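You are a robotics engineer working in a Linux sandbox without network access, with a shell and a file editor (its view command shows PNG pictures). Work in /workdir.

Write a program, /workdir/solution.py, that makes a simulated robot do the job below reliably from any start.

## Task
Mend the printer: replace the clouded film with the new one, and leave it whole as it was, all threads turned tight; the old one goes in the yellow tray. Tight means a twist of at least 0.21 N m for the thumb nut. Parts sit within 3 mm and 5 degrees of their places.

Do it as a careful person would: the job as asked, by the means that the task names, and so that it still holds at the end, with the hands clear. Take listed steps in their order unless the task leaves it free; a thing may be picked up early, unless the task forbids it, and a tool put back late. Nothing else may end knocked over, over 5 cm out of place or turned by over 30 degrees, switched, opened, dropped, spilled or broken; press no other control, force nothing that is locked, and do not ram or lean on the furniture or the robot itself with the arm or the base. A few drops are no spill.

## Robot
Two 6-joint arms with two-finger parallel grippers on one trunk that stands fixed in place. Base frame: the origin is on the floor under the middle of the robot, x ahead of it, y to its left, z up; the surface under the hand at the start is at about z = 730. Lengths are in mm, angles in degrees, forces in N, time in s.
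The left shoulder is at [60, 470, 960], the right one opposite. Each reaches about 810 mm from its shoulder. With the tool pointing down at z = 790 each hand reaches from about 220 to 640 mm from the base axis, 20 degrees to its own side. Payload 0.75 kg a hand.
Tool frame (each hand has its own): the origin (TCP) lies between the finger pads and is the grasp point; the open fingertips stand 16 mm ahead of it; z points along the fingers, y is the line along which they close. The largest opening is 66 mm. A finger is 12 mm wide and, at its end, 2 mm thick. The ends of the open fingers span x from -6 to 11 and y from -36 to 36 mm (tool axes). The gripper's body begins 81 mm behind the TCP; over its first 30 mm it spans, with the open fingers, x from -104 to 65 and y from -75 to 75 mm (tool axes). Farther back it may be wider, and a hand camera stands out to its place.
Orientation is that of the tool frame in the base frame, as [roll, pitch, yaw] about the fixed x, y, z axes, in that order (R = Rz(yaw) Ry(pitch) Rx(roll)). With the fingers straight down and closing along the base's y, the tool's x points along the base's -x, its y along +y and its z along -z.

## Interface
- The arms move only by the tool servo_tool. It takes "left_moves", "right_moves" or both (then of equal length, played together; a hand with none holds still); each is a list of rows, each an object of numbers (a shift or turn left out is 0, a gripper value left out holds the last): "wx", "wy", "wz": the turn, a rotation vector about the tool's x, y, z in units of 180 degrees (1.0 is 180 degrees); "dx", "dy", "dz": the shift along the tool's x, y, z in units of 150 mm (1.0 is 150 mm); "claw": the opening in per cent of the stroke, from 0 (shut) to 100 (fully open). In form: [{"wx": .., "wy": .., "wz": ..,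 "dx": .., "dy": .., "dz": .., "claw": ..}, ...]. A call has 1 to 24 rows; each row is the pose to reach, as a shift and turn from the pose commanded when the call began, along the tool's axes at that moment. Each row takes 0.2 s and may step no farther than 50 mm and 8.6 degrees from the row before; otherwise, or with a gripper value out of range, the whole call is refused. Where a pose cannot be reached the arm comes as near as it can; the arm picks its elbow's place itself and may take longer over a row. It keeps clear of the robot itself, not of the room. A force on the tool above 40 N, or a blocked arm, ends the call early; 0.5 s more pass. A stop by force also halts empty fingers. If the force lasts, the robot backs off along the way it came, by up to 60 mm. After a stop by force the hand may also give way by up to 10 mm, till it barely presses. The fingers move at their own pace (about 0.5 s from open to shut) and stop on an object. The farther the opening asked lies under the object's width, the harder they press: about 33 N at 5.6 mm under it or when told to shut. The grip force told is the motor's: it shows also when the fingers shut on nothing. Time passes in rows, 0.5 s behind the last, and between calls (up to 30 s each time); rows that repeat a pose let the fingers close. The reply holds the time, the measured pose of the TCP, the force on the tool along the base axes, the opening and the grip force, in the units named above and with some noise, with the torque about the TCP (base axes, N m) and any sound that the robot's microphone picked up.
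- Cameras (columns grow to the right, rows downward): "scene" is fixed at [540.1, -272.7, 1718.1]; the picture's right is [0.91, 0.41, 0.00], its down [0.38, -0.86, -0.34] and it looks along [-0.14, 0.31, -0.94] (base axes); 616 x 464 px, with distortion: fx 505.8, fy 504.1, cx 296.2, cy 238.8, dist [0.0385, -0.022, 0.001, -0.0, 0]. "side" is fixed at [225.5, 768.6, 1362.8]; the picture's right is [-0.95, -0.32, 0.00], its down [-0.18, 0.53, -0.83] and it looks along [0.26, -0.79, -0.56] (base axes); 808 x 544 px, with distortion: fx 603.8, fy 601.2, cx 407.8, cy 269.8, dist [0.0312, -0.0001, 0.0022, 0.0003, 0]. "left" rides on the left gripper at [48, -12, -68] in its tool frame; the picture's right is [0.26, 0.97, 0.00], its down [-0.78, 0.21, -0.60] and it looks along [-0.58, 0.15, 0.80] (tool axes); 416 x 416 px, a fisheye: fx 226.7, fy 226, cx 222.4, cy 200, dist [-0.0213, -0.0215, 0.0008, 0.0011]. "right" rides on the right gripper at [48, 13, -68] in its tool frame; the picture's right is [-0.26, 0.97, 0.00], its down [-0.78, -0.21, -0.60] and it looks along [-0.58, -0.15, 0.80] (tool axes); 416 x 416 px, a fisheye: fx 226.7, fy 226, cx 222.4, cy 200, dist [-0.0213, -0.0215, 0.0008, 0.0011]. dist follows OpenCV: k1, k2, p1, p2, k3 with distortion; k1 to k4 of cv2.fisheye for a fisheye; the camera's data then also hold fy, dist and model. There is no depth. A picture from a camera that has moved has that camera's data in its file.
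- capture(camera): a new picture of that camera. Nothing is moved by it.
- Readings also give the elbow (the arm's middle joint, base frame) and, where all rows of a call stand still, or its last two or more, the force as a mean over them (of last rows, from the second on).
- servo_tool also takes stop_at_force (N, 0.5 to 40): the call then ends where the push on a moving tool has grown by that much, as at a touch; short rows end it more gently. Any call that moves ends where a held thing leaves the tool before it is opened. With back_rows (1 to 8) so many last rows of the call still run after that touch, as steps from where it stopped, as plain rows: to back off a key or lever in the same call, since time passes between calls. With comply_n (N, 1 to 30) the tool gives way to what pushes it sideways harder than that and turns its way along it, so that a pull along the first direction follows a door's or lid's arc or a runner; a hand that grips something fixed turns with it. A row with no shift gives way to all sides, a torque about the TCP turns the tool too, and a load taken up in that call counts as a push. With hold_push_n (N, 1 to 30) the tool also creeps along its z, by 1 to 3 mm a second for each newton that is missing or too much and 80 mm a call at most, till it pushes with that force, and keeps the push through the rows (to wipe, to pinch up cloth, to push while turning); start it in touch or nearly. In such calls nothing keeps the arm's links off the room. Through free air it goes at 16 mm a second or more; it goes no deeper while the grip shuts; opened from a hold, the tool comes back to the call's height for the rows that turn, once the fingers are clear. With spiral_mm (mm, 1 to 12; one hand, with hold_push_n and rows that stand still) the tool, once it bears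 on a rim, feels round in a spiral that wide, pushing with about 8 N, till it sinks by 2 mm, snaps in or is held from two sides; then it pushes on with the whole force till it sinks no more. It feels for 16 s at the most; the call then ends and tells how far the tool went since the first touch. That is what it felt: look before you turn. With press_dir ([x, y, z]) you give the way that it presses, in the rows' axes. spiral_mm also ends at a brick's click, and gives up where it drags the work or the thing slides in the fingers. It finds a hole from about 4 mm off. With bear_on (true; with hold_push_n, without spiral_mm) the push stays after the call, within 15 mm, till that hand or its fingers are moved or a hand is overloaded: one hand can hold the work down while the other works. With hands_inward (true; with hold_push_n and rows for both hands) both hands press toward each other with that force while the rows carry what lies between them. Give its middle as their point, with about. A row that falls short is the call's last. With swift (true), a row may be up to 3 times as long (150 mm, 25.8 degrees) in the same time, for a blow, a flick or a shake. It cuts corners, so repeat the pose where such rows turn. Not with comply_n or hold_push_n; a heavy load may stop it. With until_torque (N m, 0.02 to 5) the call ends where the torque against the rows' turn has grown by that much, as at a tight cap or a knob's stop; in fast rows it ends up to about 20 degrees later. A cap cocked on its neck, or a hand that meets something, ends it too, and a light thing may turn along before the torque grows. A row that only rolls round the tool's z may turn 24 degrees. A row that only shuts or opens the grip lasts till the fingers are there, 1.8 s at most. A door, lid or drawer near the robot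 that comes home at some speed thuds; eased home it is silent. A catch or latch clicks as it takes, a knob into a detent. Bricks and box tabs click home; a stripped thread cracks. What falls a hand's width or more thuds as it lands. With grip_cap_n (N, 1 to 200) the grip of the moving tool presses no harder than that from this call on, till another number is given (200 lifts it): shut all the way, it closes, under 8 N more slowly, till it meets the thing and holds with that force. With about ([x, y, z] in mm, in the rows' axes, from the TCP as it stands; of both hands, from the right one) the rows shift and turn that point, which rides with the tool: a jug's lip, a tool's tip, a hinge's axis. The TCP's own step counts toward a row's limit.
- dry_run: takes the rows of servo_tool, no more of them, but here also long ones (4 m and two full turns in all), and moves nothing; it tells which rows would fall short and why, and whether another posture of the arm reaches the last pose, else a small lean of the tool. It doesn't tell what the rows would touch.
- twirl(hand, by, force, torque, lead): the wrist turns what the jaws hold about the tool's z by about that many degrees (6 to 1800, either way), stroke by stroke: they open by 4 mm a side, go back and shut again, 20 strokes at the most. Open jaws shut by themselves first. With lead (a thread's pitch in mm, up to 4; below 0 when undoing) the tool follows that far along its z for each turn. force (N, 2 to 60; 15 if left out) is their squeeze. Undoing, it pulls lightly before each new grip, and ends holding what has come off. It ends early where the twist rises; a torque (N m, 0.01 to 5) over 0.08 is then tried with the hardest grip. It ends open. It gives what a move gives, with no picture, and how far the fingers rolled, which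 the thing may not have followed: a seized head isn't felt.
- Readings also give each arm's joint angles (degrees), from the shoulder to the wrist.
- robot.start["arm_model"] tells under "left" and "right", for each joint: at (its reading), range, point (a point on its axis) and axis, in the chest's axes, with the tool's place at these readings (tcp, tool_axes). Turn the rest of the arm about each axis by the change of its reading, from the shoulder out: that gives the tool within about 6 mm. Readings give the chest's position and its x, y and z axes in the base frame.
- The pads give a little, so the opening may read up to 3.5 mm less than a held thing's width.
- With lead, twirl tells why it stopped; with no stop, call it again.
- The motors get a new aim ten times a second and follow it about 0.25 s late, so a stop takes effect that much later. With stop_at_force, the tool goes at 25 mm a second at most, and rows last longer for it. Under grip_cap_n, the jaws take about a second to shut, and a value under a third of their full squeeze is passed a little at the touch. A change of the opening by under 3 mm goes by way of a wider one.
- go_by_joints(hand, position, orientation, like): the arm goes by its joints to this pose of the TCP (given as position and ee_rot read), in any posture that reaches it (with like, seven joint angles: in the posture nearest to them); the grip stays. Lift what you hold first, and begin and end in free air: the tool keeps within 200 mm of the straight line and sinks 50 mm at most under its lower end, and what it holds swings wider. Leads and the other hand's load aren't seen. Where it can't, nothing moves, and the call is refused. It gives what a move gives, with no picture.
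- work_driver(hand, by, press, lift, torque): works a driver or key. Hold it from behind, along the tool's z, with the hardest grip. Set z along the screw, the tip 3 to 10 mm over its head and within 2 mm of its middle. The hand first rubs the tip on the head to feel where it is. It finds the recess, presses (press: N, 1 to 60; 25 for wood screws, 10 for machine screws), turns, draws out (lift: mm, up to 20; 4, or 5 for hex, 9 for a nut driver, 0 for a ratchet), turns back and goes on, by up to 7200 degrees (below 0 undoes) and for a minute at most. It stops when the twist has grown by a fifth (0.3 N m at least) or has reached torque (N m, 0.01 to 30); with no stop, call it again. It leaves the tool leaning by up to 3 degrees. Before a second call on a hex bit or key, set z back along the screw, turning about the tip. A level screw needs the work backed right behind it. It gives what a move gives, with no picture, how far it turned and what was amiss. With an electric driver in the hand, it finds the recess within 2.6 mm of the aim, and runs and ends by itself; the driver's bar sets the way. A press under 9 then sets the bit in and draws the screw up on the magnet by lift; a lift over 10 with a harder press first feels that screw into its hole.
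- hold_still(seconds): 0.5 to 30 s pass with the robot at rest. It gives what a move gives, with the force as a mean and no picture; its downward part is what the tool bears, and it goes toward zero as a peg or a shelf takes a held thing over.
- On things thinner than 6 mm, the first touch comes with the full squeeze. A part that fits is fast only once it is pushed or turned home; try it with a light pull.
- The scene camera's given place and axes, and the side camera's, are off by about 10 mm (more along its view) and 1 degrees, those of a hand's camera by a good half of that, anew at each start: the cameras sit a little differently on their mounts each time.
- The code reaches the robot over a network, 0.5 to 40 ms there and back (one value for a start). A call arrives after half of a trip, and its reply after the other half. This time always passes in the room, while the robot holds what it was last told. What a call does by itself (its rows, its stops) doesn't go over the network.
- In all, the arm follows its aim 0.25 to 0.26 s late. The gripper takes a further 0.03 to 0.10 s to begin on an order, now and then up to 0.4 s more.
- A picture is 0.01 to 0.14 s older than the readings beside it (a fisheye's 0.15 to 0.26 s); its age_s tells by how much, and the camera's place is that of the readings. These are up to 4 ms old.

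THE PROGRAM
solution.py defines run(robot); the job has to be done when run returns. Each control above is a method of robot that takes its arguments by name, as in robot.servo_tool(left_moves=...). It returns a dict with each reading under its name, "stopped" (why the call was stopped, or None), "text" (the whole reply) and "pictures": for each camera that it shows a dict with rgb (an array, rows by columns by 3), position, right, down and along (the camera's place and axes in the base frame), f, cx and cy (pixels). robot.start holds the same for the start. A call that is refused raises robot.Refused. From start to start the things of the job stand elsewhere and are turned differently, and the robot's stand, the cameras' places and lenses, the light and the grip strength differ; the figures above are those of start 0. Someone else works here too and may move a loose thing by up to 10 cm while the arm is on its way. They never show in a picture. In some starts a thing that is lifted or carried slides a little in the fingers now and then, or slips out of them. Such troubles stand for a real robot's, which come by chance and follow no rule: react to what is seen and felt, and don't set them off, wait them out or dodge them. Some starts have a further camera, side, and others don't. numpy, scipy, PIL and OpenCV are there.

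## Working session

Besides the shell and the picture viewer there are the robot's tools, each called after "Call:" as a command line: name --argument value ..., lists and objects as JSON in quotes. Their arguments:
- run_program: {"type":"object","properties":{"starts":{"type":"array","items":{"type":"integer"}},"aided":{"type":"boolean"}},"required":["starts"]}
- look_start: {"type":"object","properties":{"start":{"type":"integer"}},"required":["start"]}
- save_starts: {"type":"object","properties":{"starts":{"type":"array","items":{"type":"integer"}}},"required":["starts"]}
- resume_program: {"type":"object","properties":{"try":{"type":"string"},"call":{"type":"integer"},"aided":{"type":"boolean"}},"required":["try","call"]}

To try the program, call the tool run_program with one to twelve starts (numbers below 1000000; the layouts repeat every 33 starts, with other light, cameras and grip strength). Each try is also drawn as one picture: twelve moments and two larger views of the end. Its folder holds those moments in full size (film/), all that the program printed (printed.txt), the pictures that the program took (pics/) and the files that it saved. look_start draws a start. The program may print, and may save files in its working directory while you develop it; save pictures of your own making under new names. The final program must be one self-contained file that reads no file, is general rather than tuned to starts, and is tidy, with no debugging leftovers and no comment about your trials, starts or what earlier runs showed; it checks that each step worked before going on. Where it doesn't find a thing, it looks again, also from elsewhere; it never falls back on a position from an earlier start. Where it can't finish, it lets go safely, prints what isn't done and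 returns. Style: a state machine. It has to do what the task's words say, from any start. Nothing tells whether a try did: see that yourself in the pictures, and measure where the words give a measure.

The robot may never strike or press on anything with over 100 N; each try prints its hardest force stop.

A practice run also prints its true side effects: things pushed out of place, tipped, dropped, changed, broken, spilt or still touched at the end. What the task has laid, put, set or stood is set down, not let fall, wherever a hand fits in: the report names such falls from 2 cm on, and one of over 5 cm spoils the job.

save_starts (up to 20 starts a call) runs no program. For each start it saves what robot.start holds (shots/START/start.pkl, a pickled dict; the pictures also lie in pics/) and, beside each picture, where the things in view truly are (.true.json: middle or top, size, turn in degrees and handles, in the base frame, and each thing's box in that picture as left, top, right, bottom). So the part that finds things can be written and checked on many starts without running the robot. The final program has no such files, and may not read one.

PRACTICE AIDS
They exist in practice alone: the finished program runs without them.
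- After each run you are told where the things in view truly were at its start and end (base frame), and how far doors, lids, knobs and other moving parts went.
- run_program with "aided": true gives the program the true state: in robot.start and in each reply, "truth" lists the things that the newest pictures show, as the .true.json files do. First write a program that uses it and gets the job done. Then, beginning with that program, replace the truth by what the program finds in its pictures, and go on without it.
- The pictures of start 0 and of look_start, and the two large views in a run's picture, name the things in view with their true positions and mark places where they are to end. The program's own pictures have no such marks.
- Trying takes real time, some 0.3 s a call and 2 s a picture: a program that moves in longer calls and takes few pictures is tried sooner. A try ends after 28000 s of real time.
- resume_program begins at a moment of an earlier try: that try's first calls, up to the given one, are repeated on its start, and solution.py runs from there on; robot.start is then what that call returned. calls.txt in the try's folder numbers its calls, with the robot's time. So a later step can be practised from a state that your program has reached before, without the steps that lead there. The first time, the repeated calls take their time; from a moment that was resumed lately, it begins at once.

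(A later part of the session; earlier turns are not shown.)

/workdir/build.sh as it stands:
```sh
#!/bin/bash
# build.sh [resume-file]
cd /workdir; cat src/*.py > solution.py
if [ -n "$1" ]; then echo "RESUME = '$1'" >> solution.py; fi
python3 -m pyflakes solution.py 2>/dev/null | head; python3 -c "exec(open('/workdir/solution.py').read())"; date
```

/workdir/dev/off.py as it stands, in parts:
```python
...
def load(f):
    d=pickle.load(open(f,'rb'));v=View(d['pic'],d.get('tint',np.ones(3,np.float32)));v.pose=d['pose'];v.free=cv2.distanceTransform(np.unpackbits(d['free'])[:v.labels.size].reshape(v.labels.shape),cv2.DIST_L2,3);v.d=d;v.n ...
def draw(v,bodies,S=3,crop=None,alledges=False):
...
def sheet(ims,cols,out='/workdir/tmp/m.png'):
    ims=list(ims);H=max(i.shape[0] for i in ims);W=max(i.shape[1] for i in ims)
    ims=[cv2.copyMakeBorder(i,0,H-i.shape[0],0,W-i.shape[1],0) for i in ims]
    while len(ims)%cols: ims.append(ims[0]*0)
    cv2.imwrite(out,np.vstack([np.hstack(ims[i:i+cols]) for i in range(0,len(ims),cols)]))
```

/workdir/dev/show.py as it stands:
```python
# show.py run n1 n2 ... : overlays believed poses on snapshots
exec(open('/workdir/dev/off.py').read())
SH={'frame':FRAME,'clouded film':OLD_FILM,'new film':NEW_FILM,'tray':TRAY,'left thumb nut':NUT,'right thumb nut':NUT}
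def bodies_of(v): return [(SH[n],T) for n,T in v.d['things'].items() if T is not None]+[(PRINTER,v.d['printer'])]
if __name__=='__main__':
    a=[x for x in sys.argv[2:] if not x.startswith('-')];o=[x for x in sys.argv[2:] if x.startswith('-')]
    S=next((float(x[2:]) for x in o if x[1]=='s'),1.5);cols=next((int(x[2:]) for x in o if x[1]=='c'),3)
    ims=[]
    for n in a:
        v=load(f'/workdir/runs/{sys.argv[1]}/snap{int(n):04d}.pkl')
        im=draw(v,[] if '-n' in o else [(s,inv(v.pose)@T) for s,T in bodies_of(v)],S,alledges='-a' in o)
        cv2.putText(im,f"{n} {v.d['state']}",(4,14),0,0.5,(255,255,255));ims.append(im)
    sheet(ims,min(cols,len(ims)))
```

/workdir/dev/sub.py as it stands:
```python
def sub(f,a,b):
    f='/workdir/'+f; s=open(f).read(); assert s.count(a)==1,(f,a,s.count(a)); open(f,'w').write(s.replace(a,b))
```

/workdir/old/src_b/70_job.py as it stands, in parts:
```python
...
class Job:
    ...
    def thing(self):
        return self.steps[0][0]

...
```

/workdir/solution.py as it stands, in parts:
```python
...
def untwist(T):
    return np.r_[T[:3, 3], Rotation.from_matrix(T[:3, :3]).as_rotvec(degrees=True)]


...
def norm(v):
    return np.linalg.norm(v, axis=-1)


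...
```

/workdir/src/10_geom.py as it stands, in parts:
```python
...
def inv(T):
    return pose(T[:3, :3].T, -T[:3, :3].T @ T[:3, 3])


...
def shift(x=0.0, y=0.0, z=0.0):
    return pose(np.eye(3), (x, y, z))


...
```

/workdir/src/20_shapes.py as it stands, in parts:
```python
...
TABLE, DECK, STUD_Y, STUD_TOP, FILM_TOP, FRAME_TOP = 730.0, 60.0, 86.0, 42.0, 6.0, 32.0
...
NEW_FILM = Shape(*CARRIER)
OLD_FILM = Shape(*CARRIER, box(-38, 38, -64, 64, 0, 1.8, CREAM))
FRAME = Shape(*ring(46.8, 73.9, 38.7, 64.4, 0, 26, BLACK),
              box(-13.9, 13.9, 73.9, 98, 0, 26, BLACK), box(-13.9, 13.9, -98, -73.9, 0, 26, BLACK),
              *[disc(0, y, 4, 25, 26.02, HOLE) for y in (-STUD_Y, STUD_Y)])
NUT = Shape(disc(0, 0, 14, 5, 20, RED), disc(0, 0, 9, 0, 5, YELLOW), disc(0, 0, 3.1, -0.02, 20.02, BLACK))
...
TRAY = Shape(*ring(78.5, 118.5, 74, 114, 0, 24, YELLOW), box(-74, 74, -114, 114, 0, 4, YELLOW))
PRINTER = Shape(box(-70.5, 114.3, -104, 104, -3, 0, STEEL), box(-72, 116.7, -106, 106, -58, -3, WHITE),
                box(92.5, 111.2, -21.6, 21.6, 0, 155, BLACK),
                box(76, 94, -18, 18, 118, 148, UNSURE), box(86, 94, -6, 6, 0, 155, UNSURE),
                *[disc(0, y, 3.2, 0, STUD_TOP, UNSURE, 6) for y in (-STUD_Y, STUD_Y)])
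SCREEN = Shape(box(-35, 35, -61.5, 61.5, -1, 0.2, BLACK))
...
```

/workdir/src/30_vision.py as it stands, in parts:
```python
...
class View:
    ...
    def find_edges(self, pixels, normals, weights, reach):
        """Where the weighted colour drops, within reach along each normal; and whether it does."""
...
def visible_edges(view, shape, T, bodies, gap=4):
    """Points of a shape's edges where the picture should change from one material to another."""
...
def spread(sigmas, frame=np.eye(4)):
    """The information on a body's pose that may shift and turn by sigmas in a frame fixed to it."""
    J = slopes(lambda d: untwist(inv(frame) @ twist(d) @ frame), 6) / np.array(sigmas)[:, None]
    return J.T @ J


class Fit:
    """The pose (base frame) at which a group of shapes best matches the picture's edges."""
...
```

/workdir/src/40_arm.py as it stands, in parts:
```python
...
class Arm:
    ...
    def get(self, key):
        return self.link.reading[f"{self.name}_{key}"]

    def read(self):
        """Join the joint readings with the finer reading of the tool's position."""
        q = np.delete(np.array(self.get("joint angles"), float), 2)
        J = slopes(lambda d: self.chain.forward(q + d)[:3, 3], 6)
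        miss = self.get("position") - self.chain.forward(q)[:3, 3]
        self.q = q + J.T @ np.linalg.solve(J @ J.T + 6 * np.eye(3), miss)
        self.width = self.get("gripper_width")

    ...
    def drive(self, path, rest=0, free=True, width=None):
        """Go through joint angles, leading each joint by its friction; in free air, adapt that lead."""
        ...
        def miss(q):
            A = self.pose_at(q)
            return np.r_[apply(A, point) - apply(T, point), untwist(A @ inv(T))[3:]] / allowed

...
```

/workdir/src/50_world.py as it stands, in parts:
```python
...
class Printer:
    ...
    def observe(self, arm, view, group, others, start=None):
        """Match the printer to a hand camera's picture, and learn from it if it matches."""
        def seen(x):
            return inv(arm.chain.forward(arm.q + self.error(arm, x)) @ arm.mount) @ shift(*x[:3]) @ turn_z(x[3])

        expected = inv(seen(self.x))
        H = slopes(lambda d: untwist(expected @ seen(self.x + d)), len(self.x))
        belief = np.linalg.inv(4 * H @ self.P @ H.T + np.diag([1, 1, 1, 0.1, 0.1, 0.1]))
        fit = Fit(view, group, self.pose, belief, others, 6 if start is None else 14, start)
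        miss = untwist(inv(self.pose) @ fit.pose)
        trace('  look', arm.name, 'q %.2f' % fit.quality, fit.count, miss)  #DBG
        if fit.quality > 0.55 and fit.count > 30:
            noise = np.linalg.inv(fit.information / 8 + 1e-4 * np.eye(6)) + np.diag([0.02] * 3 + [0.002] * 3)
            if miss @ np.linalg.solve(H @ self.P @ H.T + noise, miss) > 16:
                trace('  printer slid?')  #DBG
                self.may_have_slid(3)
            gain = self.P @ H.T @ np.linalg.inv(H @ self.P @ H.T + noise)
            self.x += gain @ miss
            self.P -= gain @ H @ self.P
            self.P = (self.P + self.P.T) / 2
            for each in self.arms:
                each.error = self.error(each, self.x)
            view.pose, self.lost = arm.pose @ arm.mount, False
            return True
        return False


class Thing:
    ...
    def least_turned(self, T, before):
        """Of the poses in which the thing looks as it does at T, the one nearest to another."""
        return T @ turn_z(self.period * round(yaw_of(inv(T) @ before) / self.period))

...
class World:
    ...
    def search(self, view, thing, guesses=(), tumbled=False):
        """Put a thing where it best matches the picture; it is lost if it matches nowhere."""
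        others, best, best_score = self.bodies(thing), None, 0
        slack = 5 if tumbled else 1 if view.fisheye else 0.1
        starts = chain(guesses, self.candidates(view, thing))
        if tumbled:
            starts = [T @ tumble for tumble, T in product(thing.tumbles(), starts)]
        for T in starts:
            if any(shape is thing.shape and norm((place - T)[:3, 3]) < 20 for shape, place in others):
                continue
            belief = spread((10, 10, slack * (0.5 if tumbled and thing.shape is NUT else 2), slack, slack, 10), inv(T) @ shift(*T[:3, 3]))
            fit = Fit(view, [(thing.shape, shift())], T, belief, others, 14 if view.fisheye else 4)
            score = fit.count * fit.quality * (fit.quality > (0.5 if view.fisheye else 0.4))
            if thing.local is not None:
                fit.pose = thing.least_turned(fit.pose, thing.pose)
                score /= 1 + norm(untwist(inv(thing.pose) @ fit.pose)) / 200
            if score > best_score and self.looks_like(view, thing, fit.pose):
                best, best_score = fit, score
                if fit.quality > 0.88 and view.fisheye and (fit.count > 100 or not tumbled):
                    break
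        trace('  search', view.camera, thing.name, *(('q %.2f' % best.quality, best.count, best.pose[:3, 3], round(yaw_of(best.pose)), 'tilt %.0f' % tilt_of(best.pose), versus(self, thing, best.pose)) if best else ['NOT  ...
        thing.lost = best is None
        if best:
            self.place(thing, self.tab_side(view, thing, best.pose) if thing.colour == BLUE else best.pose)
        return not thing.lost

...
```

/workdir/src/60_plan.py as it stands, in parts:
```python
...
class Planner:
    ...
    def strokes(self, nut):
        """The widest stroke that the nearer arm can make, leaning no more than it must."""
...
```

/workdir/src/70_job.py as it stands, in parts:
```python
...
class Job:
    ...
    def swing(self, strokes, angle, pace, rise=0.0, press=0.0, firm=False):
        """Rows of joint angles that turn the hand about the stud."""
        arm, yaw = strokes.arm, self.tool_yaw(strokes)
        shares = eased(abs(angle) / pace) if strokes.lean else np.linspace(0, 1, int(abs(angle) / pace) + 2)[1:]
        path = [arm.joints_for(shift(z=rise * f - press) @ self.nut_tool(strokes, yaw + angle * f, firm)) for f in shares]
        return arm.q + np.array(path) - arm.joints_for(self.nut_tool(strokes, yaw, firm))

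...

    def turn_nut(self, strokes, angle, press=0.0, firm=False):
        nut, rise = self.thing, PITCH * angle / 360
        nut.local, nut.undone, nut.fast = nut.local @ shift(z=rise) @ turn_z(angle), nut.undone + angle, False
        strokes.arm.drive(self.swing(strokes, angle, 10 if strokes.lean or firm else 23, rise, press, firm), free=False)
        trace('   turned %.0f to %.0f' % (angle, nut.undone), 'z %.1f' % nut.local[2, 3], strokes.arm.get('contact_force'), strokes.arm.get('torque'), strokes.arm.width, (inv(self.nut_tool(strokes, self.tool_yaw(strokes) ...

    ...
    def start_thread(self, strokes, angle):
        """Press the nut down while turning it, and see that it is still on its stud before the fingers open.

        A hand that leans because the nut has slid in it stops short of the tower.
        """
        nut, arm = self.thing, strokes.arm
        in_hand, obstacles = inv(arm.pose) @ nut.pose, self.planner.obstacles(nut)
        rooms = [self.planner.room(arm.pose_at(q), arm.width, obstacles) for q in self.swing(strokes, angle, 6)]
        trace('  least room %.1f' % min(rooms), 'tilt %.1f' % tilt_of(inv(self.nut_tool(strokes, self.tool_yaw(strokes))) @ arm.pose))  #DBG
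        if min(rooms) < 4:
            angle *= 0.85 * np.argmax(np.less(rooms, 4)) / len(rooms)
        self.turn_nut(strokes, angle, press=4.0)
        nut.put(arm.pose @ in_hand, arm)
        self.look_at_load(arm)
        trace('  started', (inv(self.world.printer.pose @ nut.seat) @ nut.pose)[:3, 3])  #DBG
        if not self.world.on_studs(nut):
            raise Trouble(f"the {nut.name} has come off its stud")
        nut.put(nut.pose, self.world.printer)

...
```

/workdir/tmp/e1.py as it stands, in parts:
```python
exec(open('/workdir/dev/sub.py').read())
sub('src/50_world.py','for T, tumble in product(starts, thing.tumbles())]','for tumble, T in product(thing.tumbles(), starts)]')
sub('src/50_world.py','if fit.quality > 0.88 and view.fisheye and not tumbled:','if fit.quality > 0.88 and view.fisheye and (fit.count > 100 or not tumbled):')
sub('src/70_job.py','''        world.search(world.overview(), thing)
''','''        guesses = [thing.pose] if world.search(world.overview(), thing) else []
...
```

```bash
cd /workdir && cat dev/off.py dev/show2.py; for x in 032_start211:291 031_start204:347; do r=${x%:*}; n=${x#*:}; echo == $x; grep -B6 -A6 "^\[$n .*look" runs/$r/log.txt | cut -c1-170; done
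```

```text
import glob
for f in sorted(glob.glob('/workdir/src/*.py')): exec(compile(open(f).read(),f,'exec'))
def load(f):
    d=pickle.load(open(f,'rb'));v=View(d['pic'],d.get('tint',np.ones(3,np.float32)));v.pose=d['pose'];v.free=cv2.distanceTransform(np.unpackbits(d['free'])[:v.labels.size].reshape(v.labels.shape),cv2.DIST_L2,3);v.d=d;v.n=0;return v
def draw(v,bodies,S=3,crop=None,alledges=False):
    im=cv2.resize((255*(np.clip(v.image,0,255)/255)**0.75).astype(np.uint8)[...,::-1],None,fx=S,fy=S,interpolation=cv2.INTER_CUBIC)
    cs,_=cv2.findContours(cv2.resize((v.free>0).astype(np.uint8),None,fx=S,fy=S,interpolation=0),cv2.RETR_LIST,cv2.CHAIN_APPROX_NONE);cv2.drawContours(im,cs,-1,(120,60,120),1)
    for sh,T in bodies:
        if alledges:
            p=(apply(T,sh.edges)[:,:1]*np.linspace(0,1,40)[:,None]+apply(T,sh.edges)[:,1:]*np.linspace(1,0,40)[:,None]).reshape(-1,3)
            d=cast(bodies,p/norm(p)[:,None])[0];px=v.project(p[d>norm(p)-0.5])
        else: px=visible_edges(v,sh,T,bodies)[1]
        for x,y in px: cv2.circle(im,(int((x+.5)*S),int((y+.5)*S)),1,(0,255,255),-1)
    if crop: x,y,r=[int(c*S) for c in crop];im=cv2.copyMakeBorder(im,r,r,r,r,0)[y:y+2*r,x:x+2*r]
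    return im
def sheet(ims,cols,out='/workdir/tmp/m.png'):
    ims=list(ims);H=max(i.shape[0] for i in ims);W=max(i.shape[1] for i in ims)
    ims=[cv2.copyMakeBorder(i,0,H-i.shape[0],0,W-i.shape[1],0) for i in ims]
    while len(ims)%cols: ims.append(ims[0]*0)
    cv2.imwrite(out,np.vstack([np.hstack(ims[i:i+cols]) for i in range(0,len(ims),cols)]))
# show2.py run:n ... 
exec(open('/workdir/dev/show.py').read().split("if __name__")[0])
ims=[]
for a in sys.argv[1:]:
    r,n=a.split(':');v=load(f'/workdir/runs/{r}/snap{int(n):04d}.pkl')
    im=draw(v,[(s,inv(v.pose)@T) for s,T in bodies_of(v)],1.1)[:457,:457]
    cv2.putText(im,a,(4,14),0,0.5,(255,255,255));ims.append(im)
sheet(ims,4)
== 032_start211:291
[287 472s]   strokes right (0, np.float64(-133.47767707345147), np.float64(202.52232292654853))
[288 476s]    turned -333 to 1827 z 37.9 [-3.5, -2.7, 11.4] [-0.11, 0.15, -0.01] 25.9 [ 0.37 -0.01  1.76] -132.7
[289 476s]   look right q 0.68 174 [ 6.33 -0.83 -1.08 -0.2  -0.08 -4.28]
[289 476s]   printer slid?
[289 476s]   measure right thumb nut q 1.00 41 [ 0.05 -0.06  0.4   0.19 -0.17  0.2 ] err [3.8 4.9 0.6] 0 tilt 0
[289 476s]   started [0.31 0.53 6.57]
[291 481s]   look right q 0.26 83 [-1.25  1.12  0.22  0.16  0.37  0.26]
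[291 481s]   look right q 0.71 233 [-6.37  0.45  0.5   0.45  0.14  3.76]
[291 481s]   measure right thumb nut q 0.99 69 [-0.76  0.63 -0.82  0.02 -0.03 -4.62] err [ 3.5  3.9 -0.2] 1 tilt 0
[291 481s]    settled 0 [ 0.87  0.33 -1.39  0.44  0.21  1.01]
[292 484s]   grip 25.9 33.1
[293 487s]    turned -332 to 1495 z 36.8 [5.2, 3.7, -0.4] [-0.12, -0.04, 0.01] 25.9 [0.82 0.02 1.22] -132.6
[295 492s]   look right q 0.80 250 [ 0.15  0.16  0.16  0.44  0.39 -0.06]
[295 492s]   measure right thumb nut q 1.00 72 [-0.38  0.79 -0.16 -0.03  0.04 -0.04] err [ 3.6  3.6 -0.3] -0 tilt 0
== 031_start204:347
[343 533s]   strokes right (0, np.float64(-129.99443905883794), np.float64(206.00556094116206))
[344 537s]    turned -332 to 1828 z 37.3 [-0.7, -1.5, 13.4] [-0.03, 0.51, -0.01] 26.0 [ 0.57 -0.36  1.  ] -129.6
[345 537s]   look right q 0.77 171 [ 6.17 -0.65 -0.69  0.21  0.5  -3.93]
[345 537s]   printer slid?
[345 537s]   measure right thumb nut q 1.00 52 [-0.01  0.01  0.77  0.02  1.03  0.  ] err [5.6 2.3 0.9] 1 tilt 0
[345 537s]   started [-0.87 -0.04  5.81]
[347 542s]   look right q 0.37 103 [ 0.19  1.68 -0.96  0.15 -0.28  1.17]
[347 542s]   look right q 0.73 205 [-5.71  0.4   0.11  0.45  0.22  3.19]
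[347 542s]   measure right thumb nut q 1.00 83 [-0.65 -0.26 -0.53  0.02 -0.16 -5.81] err [5.7 1.5 0.3] -2 tilt 0
[349 544s]    settled 2 [-0.06 -0.27  1.13  0.01 -0.16 -0.38]
[350 545s]   grip 26.0 32.5
[351 549s]    turned -328 to 1499 z 36.4 [8.3, 6.4, -0.3] [-0.22, 0.3, 0.11] 26.0 [-0.59  0.02 -1.2 ] -129.3
[353 553s]   look right q 0.74 196 [-0.06  0.05 -0.27  0.35  0.19  0.02]
[353 553s]   measure right thumb nut q 1.00 82 [-0.63  0.17 -0.07 -0.09 -0.09  0.27] err [5.7 1.4 0.3] -1 tilt 0
```

```bash
cd /workdir && export OMP_NUM_THREADS=1 OPENBLAS_NUM_THREADS=1; cat dev/show.py | head -20; cat > dev/miss.py <<'E'
# miss.py run:n ... : printer-group fit with matched (green) / unmatched (red) points
exec(open('/workdir/dev/off.py').read())
SH={'frame':FRAME,'clouded film':OLD_FILM,'new film':NEW_FILM,'tray':TRAY}
def groups(v):
    P=v.d['printer']; group=[]; others=[]
    for k,T in v.d['things'].items():
        if T is None: continue
        sh=SH.get(k,NUT); L=inv(P)@T
        seat={FRAME:shift(z=FILM_TOP),OLD_FILM:shift(),NEW_FILM:shift()}.get(sh)
        if sh is NUT: seat=shift(0,np.sign(L[1,3])*STUD_Y,FRAME_TOP)
        if seat is not None and np.abs(L-seat).max()<1e-4: group.append((sh,seat))
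        else: others.append((sh,T))
    return [(PRINTER,shift())]+(group or [(SCREEN,shift())]),others
def picture(v,T,group,others,label):
    cam=inv(v.pose); bodies=[(s,cam@T@p) for s,p in group]; al=bodies+[(s,cam@p) for s,p in others]
    S=1.5; im=draw(v,[],S)
    lists=[visible_edges(v,*b,al) for b in bodies]; pts,px,nr,w=(np.concatenate(a) for a in zip(*lists))
    fd,ok=v.find_edges(px,nr,w,2); good=ok&(np.abs(((px-fd)*nr).sum(1))<1.2)
    for (x,y),g,o in zip(px,good,ok): cv2.circle(im,(int((x+.5)*S),int((y+.5)*S)),1,(0,255,0) if g else (0,160,255) if o else (0,0,255),-1)
    cv2.putText(im,label,(4,14),0,0.5,(255,255,255)); return im
if __name__=='__main__':
  ims=[]
  for a in sys.argv[1:]:
    r,n=a.split(':');v=load(f'/workdir/runs/{r}/snap{int(n):04d}.pkl'); group,others=groups(v)
    f=Fit(v,group,v.d['printer'],spread((1.5,1.5,1.5,.5,.5,.5)),others,6)
    ims.append(picture(v,f.pose,group,others,a+' q %.2f %d'%(f.quality,f.count))[:480])
  sheet(ims,3)
E
python3 dev/miss.py 030_start201:356 029_start602:331 029_start611:298 029_start607:306 029_start602:348 031_start208:473
```

```text
# show.py run n1 n2 ... : overlays believed poses on snapshots
exec(open('/workdir/dev/off.py').read())
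SH={'frame':FRAME,'clouded film':OLD_FILM,'new film':NEW_FILM,'tray':TRAY,'left thumb nut':NUT,'right thumb nut':NUT}
def bodies_of(v): return [(SH[n],T) for n,T in v.d['things'].items() if T is not None]+[(PRINTER,v.d['printer'])]
if __name__=='__main__':
    a=[x for x in sys.argv[2:] if not x.startswith('-')];o=[x for x in sys.argv[2:] if x.startswith('-')]
    S=next((float(x[2:]) for x in o if x[1]=='s'),1.5);cols=next((int(x[2:]) for x in o if x[1]=='c'),3)
    ims=[]
    for n in a:
        v=load(f'/workdir/runs/{sys.argv[1]}/snap{int(n):04d}.pkl')
        im=draw(v,[] if '-n' in o else [(s,inv(v.pose)@T) for s,T in bodies_of(v)],S,alledges='-a' in o)
        cv2.putText(im,f"{n} {v.d['state']}",(4,14),0,0.5,(255,255,255));ims.append(im)
    sheet(ims,min(cols,len(ims)))
```

View /workdir/tmp/m.png

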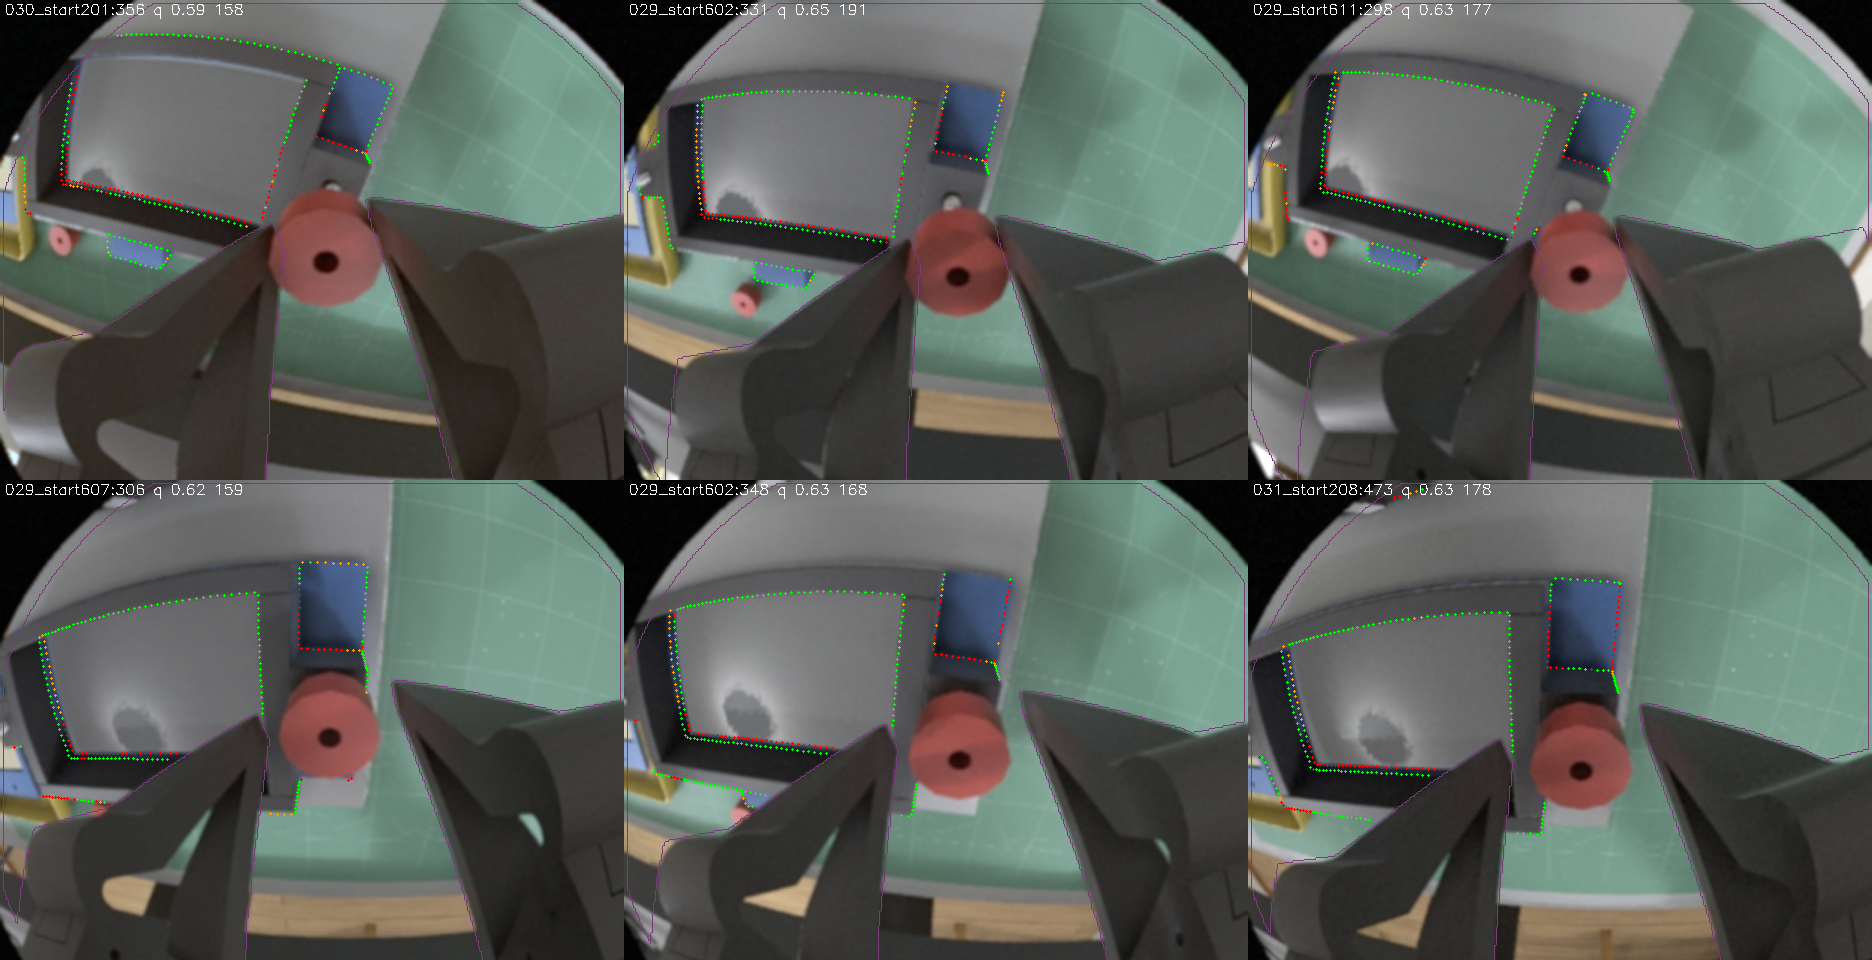

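```bash
cd /workdir && python3 - <<'E'
exec(open('dev/sub.py').read())
sub('src/50_world.py',"        if fit.quality > 0.55 and fit.count > 30:","        if fit.count > 30 and fit.quality > (0.45 if fit.count > 120 else 0.55):")
sub('src/70_job.py','''        strokes.arm.drive(self.swing(strokes, angle, 10 if strokes.lean or firm else 23, rise, press, firm), free=False)
''','''        path = self.swing(strokes, angle, 10 if strokes.lean or firm else 23, rise, press, firm)
        strokes.arm.drive(path, rest, free=False)
''')
sub('src/70_job.py',"def turn_nut(self, strokes, angle, press=0.0, firm=False):","def turn_nut(self, strokes, angle, press=0.0, firm=False, rest=0):")
sub('src/70_job.py',"self.turn_nut(strokes, angle, press=4.0)","self.turn_nut(strokes, angle, press=4.0, rest=2)")
E
cat > dev/quals2.py <<'E'
import re,glob,sys,collections,numpy as np
lo,hi=int(sys.argv[1]),int(sys.argv[2])
by=collections.defaultdict(list)
for f in sorted(glob.glob('/workdir/runs/0*/log.txt')):
    run=f.split('/')[-2]
    if not lo<=int(run[:3])<=hi: continue
    state=''
    for l in open(f):
        m=re.search(r'STATE (\w+)',l)
        if m: state=m[1]
        m=re.search(r'^\[(\d+) .*  (search \w+|measure) (.*?) (?:q (\S+) (\d+)|NOT FOUND)',l)
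        if m:
            kind=m[2].replace('left','hand').replace('right','hand')
            by[(kind,m[3].replace('left ','').replace('right ',''),state if 'scene' not in kind else '')].append((float(m[4] or 0),int(m[5] or 0),run.replace('_start',':'),m[1]))
for s,v in sorted(by.items()):
    v.sort(); seen=set(); low=[]
    for x in v:
        if x[2] not in seen: seen.add(x[2]); low.append(x)
    print(*s,len(v),np.percentile([x[0] for x in v],[5,50]).round(2),' '.join(f'{a}/{b}@{c}:{d}' for a,b,c,d in low[:4]))
E
python3 dev/quals2.py 29 32
```

```text
measure clouded film pick 26 [0.87 0.93] 0.86/192@030:200:217 0.87/209@030:198:195 0.88/232@029:606:177 0.88/238@031:205:1039
measure clouded film set_down 24 [0.84 0.92] 0.81/249@032:211:166 0.84/186@029:604:288 0.84/241@029:611:204 0.85/203@032:208:293
measure frame lower_on_studs 32 [0.88 0.96] 0.86/181@029:609:249 0.87/132@031:208:380 0.89/179@029:600:248 0.89/186@029:607:249
measure frame mount 69 [0.89 0.97] 0.85/138@031:208:370 0.87/150@029:600:230 0.89/250@029:606:245 0.9/208@029:610:314
measure frame pick 101 [0.85 0.97] 0.61/200@030:201:300 0.77/187@029:601:289 0.79/202@029:605:238 0.85/171@029:600:228
measure frame recover 5 [0.75 0.77] 0.75/139@032:205:213
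measure frame set_down 74 [0.81 0.96] 0.76/183@029:601:210 0.77/201@030:198:171 0.79/167@030:201:167 0.8/213@030:199:171
measure new film lower_on_studs 34 [0.75 0.91] 0.72/201@030:203:289 0.74/191@030:201:278 0.79/95@029:604:327 0.84/183@029:601:275
measure new film mount 71 [0.86 0.96] 0.81/191@030:201:263 0.85/184@029:607:200 0.86/165@029:604:311 0.87/174@030:200:271
measure new film pick 29 [0.75 0.92] 0.63/143@030:200:242 0.75/188@030:201:236 0.82/200@029:607:194 0.82/221@029:610:265
measure new film set_down 1 [0.93 0.93] 0.93/207@030:202:275
measure thumb nut lower_on_studs 56 [1. 1.] 0.94/49@030:201:426 0.98/48@030:202:483 1.0/37@029:604:446 1.0/38@032:211:287
measure thumb nut mount 125 [1. 1.] 0.97/38@029:608:332 0.98/42@029:602:392 0.98/45@030:202:473 1.0/35@029:604:435
measure thumb nut pick 65 [0.85 1.  ] 0.3/14@031:206:302 0.78/46@032:210:307 0.93/43@031:204:302 0.97/39@032:211:255
measure thumb nut recover 1 [0.29 0.29] 0.29/13@031:206:305
measure thumb nut screw_on 369 [0.93 0.99] 0.91/71@029:609:311 0.91/79@029:605:374 0.91/93@030:203:457 0.92/45@030:200:460
measure thumb nut set_down 47 [0.9 1. ] 0.81/61@031:206:331 0.82/62@032:210:462 0.95/53@031:204:305 0.96/51@029:601:184
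measure thumb nut tighten 107 [0.94 1.  ] 0.91/71@030:201:482 0.92/68@031:204:448 0.92/69@030:200:514 0.93/69@029:600:375
measure thumb nut unscrew 632 [0.93 0.99] 0.79/33@029:606:72 0.85/34@029:611:65 0.86/30@030:198:66 0.88/35@032:210:65
search hand clouded film find 6 [0.9  0.98] 0.9/313@030:198:207 0.91/263@030:201:199 0.96/310@030:199:206 0.99/275@030:202:206
search hand clouded film pick 16 [0.81 0.84] 0.8/319@030:198:245
search hand clouded film set_down 24 [0.81 0.96] 0.74/204@029:604:298 0.81/279@029:600:179 0.81/287@031:204:206 0.82/164@030:200:231
search hand frame find 17 [0.77 0.88] 0.76/213@031:205:1178 0.77/206@030:201:151 0.81/207@030:200:154 0.88/216@030:202:158
search hand frame inspect 21 [0.95 0.98] 0.95/114@030:201:501 0.95/125@029:610:548 0.96/119@031:204:487 0.96/126@030:203:501
search hand frame lower_on_studs 23 [0.87 0.92] 0.86/193@030:203:351 0.87/183@029:604:362 0.89/199@032:210:269 0.89/213@030:200:355
search hand frame pick 165 [0.51 0.69] 0.0/0@031:205:1169 0.57/124@031:208:357 0.58/189@030:201:317 0.6/177@030:200:305
search hand frame set_down 74 [0.62 0.7 ] 0.55/136@031:205:1164 0.64/145@031:206:160 0.67/205@030:201:176 0.68/165@031:208:278
search hand new film find 4 [0.97 1.  ] 0.97/215@030:201:248 0.99/256@030:202:254 1.0/230@030:203:260 1.0/250@030:200:253
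search hand new film lower_on_studs 24 [0.85 0.96] 0.68/150@030:203:293 0.85/183@031:206:222 0.85/194@029:602:278 0.88/137@032:205:319
search hand new film pick 58 [0.74 0.82] 0.71/208@030:203:265 0.74/214@031:204:212 0.74/226@032:211:183 0.75/217@030:201:231
search hand new film set_down 1 [0.95 0.95] 0.95/228@030:202:283
search hand thumb nut find 169 [0. 0.] 0.0/0@031:207:137 0.0/0@032:209:100 0.0/0@032:210:152 0.0/0@032:212:100
search hand thumb nut inspect 42 [1. 1.] 0.98/40@029:601:537 0.98/55@029:605:445 1.0/15@032:205:577 1.0/28@030:201:501
search hand thumb nut pick 159 [0.   0.97] 0.0/0@031:208:512 0.0/0@031:209:184 0.52/38@031:206:284 0.81/58@032:210:454
search hand thumb nut set_down 46 [0.88 0.96] 0.83/59@032:210:471 0.88/53@029:607:130 0.88/53@030:202:133 0.89/54@030:198:132
search hand tray set_down 24 [0.88 1.  ] 0.88/83@029:607:173 0.88/86@032:211:166 0.91/81@029:610:245 0.93/69@030:201:215
search scene clouded film  244 [0.97 1.  ] 0.7/63@030:198:205 0.95/83@032:205:466 0.95/181@030:199:204 0.96/71@029:608:256
search scene frame  106 [0.67 0.87] 0.58/90@030:200:302 0.71/79@031:206:161 0.72/66@030:202:156 0.73/69@029:602:279
search scene new film  255 [0.98 1.  ] 0.81/59@030:201:147 0.89/126@030:202:252 0.96/112@030:200:150 0.97/56@029:602:132
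search scene thumb nut  562 [0. 1.] 0.0/0@029:603:227 0.0/0@029:604:246 0.0/0@029:608:251 0.0/0@030:198:79
search scene tray  442 [0.51 0.8 ] 0.5/51@030:201:503 0.5/51@032:208:473 0.5/54@029:607:28 0.5/55@030:199:133
```

```bash
cd /workdir && export OMP_NUM_THREADS=1 OPENBLAS_NUM_THREADS=1; cat > dev/miss2.py <<'E'
# miss2.py run:n:thing ...
exec(open('/workdir/dev/miss.py').read().split("if __name__")[0])
ims=[]
for a in sys.argv[1:]:
    r,n,name=a.split(':');v=load(f'/workdir/runs/{r}/snap{int(n):04d}.pkl')
    others=[(SH.get(k,NUT),T) for k,T in v.d['things'].items() if T is not None and k!=name]+[(PRINTER,v.d['printer'])]
    g=[(SH.get(name,NUT),shift())]
    f=Fit(v,g,v.d['things'][name],spread((10,10,2,1,1,10)),others,14)
    ims.append(picture(v,f.pose,g,others,a+' q %.2f %d'%(f.quality,f.count))[:480])
sheet(ims,3)
E
python3 dev/miss2.py 031_start205:1169:frame 031_start208:357:frame 030_start201:317:frame 030_start200:305:frame "031_start208:512:left thumb nut" "031_start209:184:right thumb nut"; grep -B5 -A3 "^\[512 " runs/031_start208/log.txt | cut -c1-170;  grep -B5 -A3 "^\[184 " runs/031_start209/log.txt | cut -c1-170; grep -c STATE runs/031_start205/log.txt; grep "TROUBLE" runs/031_start205/log.txt | head -20 | cut -c1-150
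```

```text
[509 758s] STATE pick left thumb nut cpu 92
[509 758s]   strokes left (30, np.float64(-100.65841852584693), np.float64(7.341581474153074))
[509 758s]   plan left thumb nut left yaw -105 lean 30 Printer [ 0. 86. 32.] 109 tilts 45 0 tool 23
[509 758s]   route right 789 0 14 [30. 30.]
[510 765s]   route left 789 0 11 [30. 28.]
[512 769s]   look left q 0.76 68 [ 0.06 -0.28  0.08  0.14 -0.12 -0.29]
[512 769s]   search left left thumb nut NOT FOUND
[512 769s] TROUBLE the left thumb nut is not where it was
[512 769s] STATE recover left thumb nut cpu 92
[516 773s] STATE decide left thumb nut cpu 92
[517 773s] STATE find left thumb nut cpu 92
[517 773s]   route left 789 0 15 [30. 30.]
[182 323s]   search scene right thumb nut q 1.00 10 [427.22 130.36 787.77] 120 tilt 0 err [  8.2 -21.6  57.8] 9 tilt 0
[182 323s]   search scene new film q 0.98 138 [ 363.43 -274.91  728.03] 120 tilt 0 err [-4.5  1.4 -2. ] 0 tilt 0
[182 323s] STATE pick right thumb nut cpu 75
[182 323s]   plan right thumb nut left yaw -45 lean 10 NoneType [303.    15.   727.77] 60 tilts 0 0 tool 10
[182 323s]   route left 788 0 14 [30. 17.]
[184 339s]   look left q 0.86 235 [-0.45  0.18 -0.25  0.23  0.15  0.02]
[184 339s]   search left right thumb nut NOT FOUND
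[184 339s] TROUBLE the right thumb nut is not where it was
[184 339s] STATE recover right thumb nut cpu 85
[188 343s] STATE decide right thumb nut cpu 85
[189 343s]   search scene left thumb nut q 1.00 30 [ 389.49 -159.26  727.82] 119 tilt 0 err [-4.5  1.7 -2.2] -3 tilt 0
[189 343s]   search scene new film q 0.98 139 [ 363.45 -274.9   728.03] 120 tilt 0 err [-4.5  1.4 -2. ] 0 tilt 0
200
[66 115s] TROUBLE test drop
[182 318s] TROUBLE test drop
[371 573s] TROUBLE the frame is not where it was
[385 618s] TROUBLE the frame is not where it was
[989 1377s] TROUBLE the frame is not where it was
[1169 1657s] TROUBLE the frame is not where it was
[1183 1704s] TROUBLE the frame is not where it was
```

View /workdir/tmp/m.png

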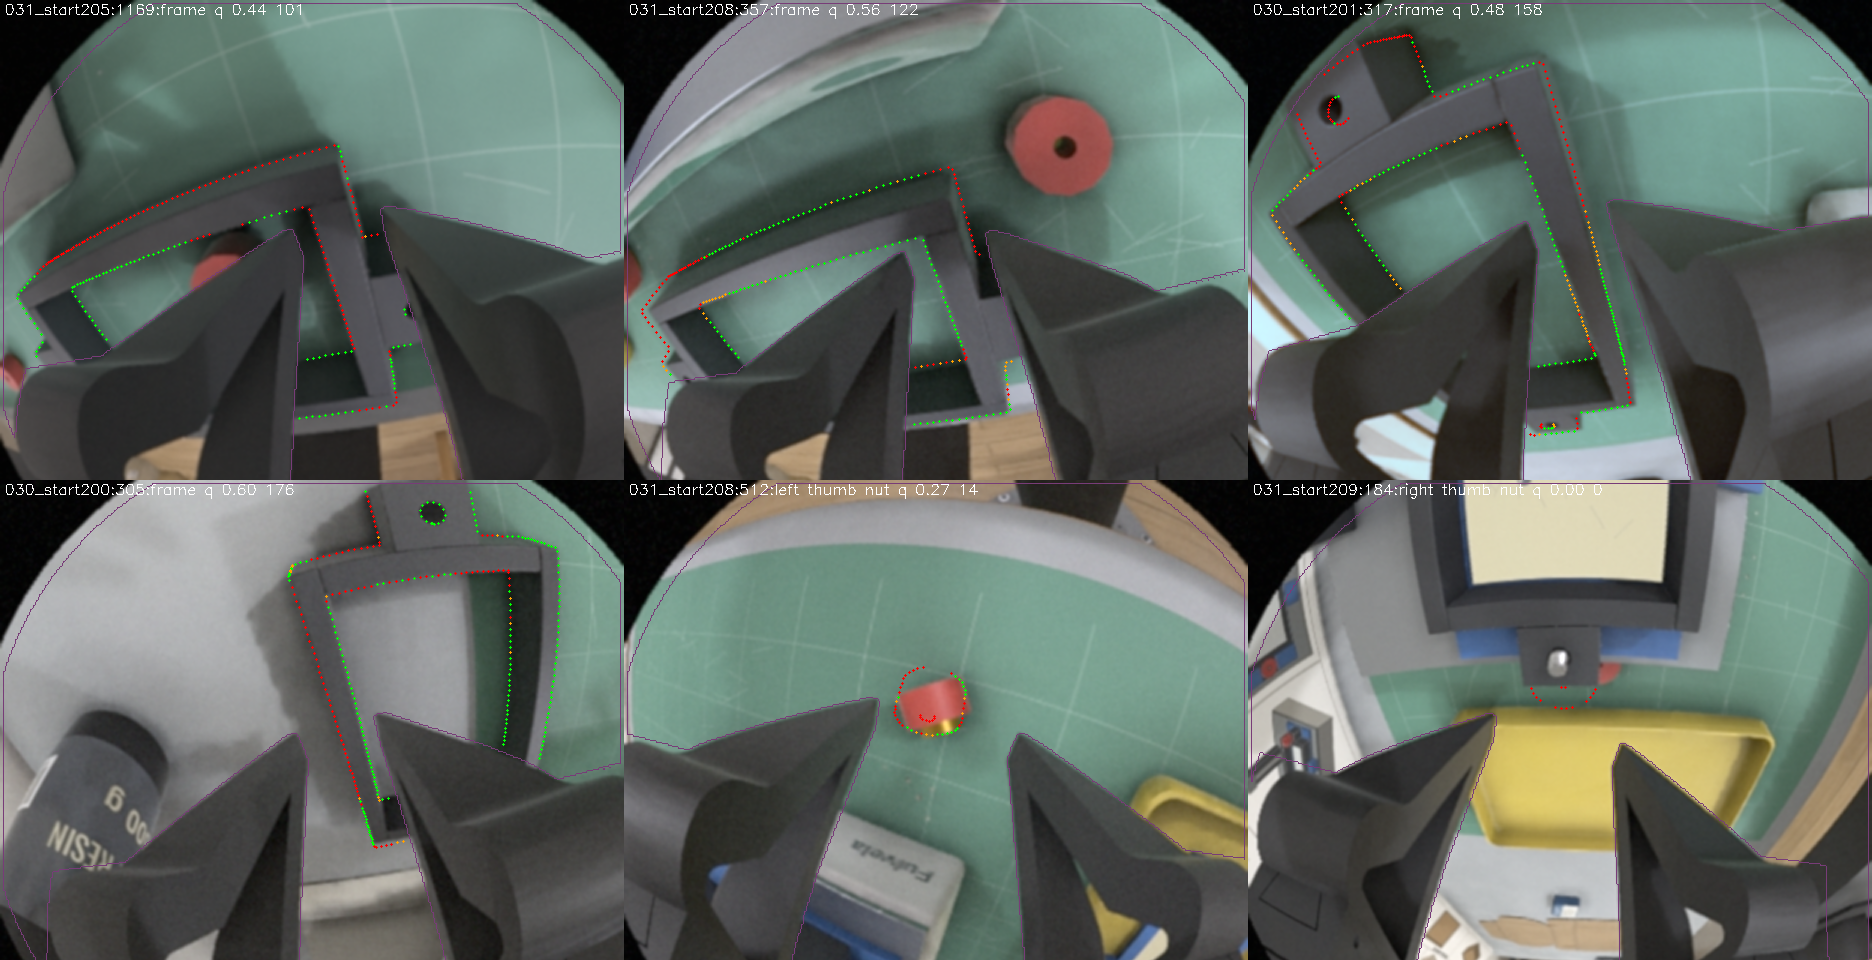

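```bash
cd /workdir && python3 - <<'E'
exec(open('dev/sub.py').read())
sub('src/50_world.py','''            score = fit.count * fit.quality * (fit.quality > (0.5 if view.fisheye else 0.4))
            if thing.local is not None:
                fit.pose = thing.least_turned(fit.pose, thing.pose)
                score /= 1 + norm(untwist(inv(thing.pose) @ fit.pose)) / 200
''','''            moved = 100
            if thing.local is not None:
                fit.pose = thing.least_turned(fit.pose, thing.pose)
                moved = norm(untwist(inv(thing.pose) @ fit.pose))
            least_quality = 0.5 if view.fisheye and (moved > 5 or fit.count < 90) else 0.4
            score = fit.count * fit.quality * (fit.quality > least_quality) / (1 + moved / 200)
''')
E
./build.sh; echo "DROPS=['frame off','frame on','clouded film off','new film on']" >> solution.py; export OMP_NUM_THREADS=1 OPENBLAS_NUM_THREADS=1; timeout 500 python3 dev/fake.py 0 10 24 2>&1 | tail -5 | cut -c1-200
```

```text
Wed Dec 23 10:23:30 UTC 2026
       ~~~~~~~~~~~~~~~~~~~~~~~^^^^^^^^^^^^^^^^^^^^^^^^^^^^
  File "/workdir/dev/fake.py", line 41, in fp
    self.printer=Printer(self.link.arms,P)
                 ~~~~~~~^^^^^^^^^^^^^^^^^^
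TypeError: Printer.__init__() takes 2 positional arguments but 3 were given
```

```bash
cd /workdir && sed -i 's/self.printer=Printer(self.link.arms,P)/self.printer=Printer(self.link.arms);self.printer.put_roughly(P)/' dev/fake.py; export OMP_NUM_THREADS=1 OPENBLAS_NUM_THREADS=1; timeout 500 python3 dev/fake.py 0 10 24 2>&1 | tail -5 | cut -c1-200
```

```text
0 [433. -25.] sim 444 cpu 5 [('l', 0, 336), ('r', 0, 336)] [('l', -15, 0, -148, 115, 90), ('r', 75, 0, -157, 10, 120), ('r', -90, -10, -166, -140, 180), ('l', -90, 10), ('r', -90, 0), ('r', -90, -10)]
The new film is in, both thumb nuts are tight, and the clouded film lies in the tray.
10 [483. -75.] sim 547 cpu 4 [('l', 30, 120), ('r', 0, 336)] [('l', -75, 30, -117, 120, 60), ('r', 75, 0, 63, -195, 90), ('r', 90, 0, -162, -30, 0), ('l', -90, 30), ('r', -90, 0), ('r', 90, 0)] 790d 7
The new film is in, both thumb nuts are tight, and the clouded film lies in the tray.
24 [483.  75.] sim 569 cpu 4 [('l', 0, 336), ('r', 30, 120)] [('l', -15, 0, -189, 150, 120), ('r', -15, 30, -45, -165, 90), ('l', -90, 0, -162, 0, 0), ('l', -90, 0), ('r', -90, -30), ('l', -90, 0)] 79
```

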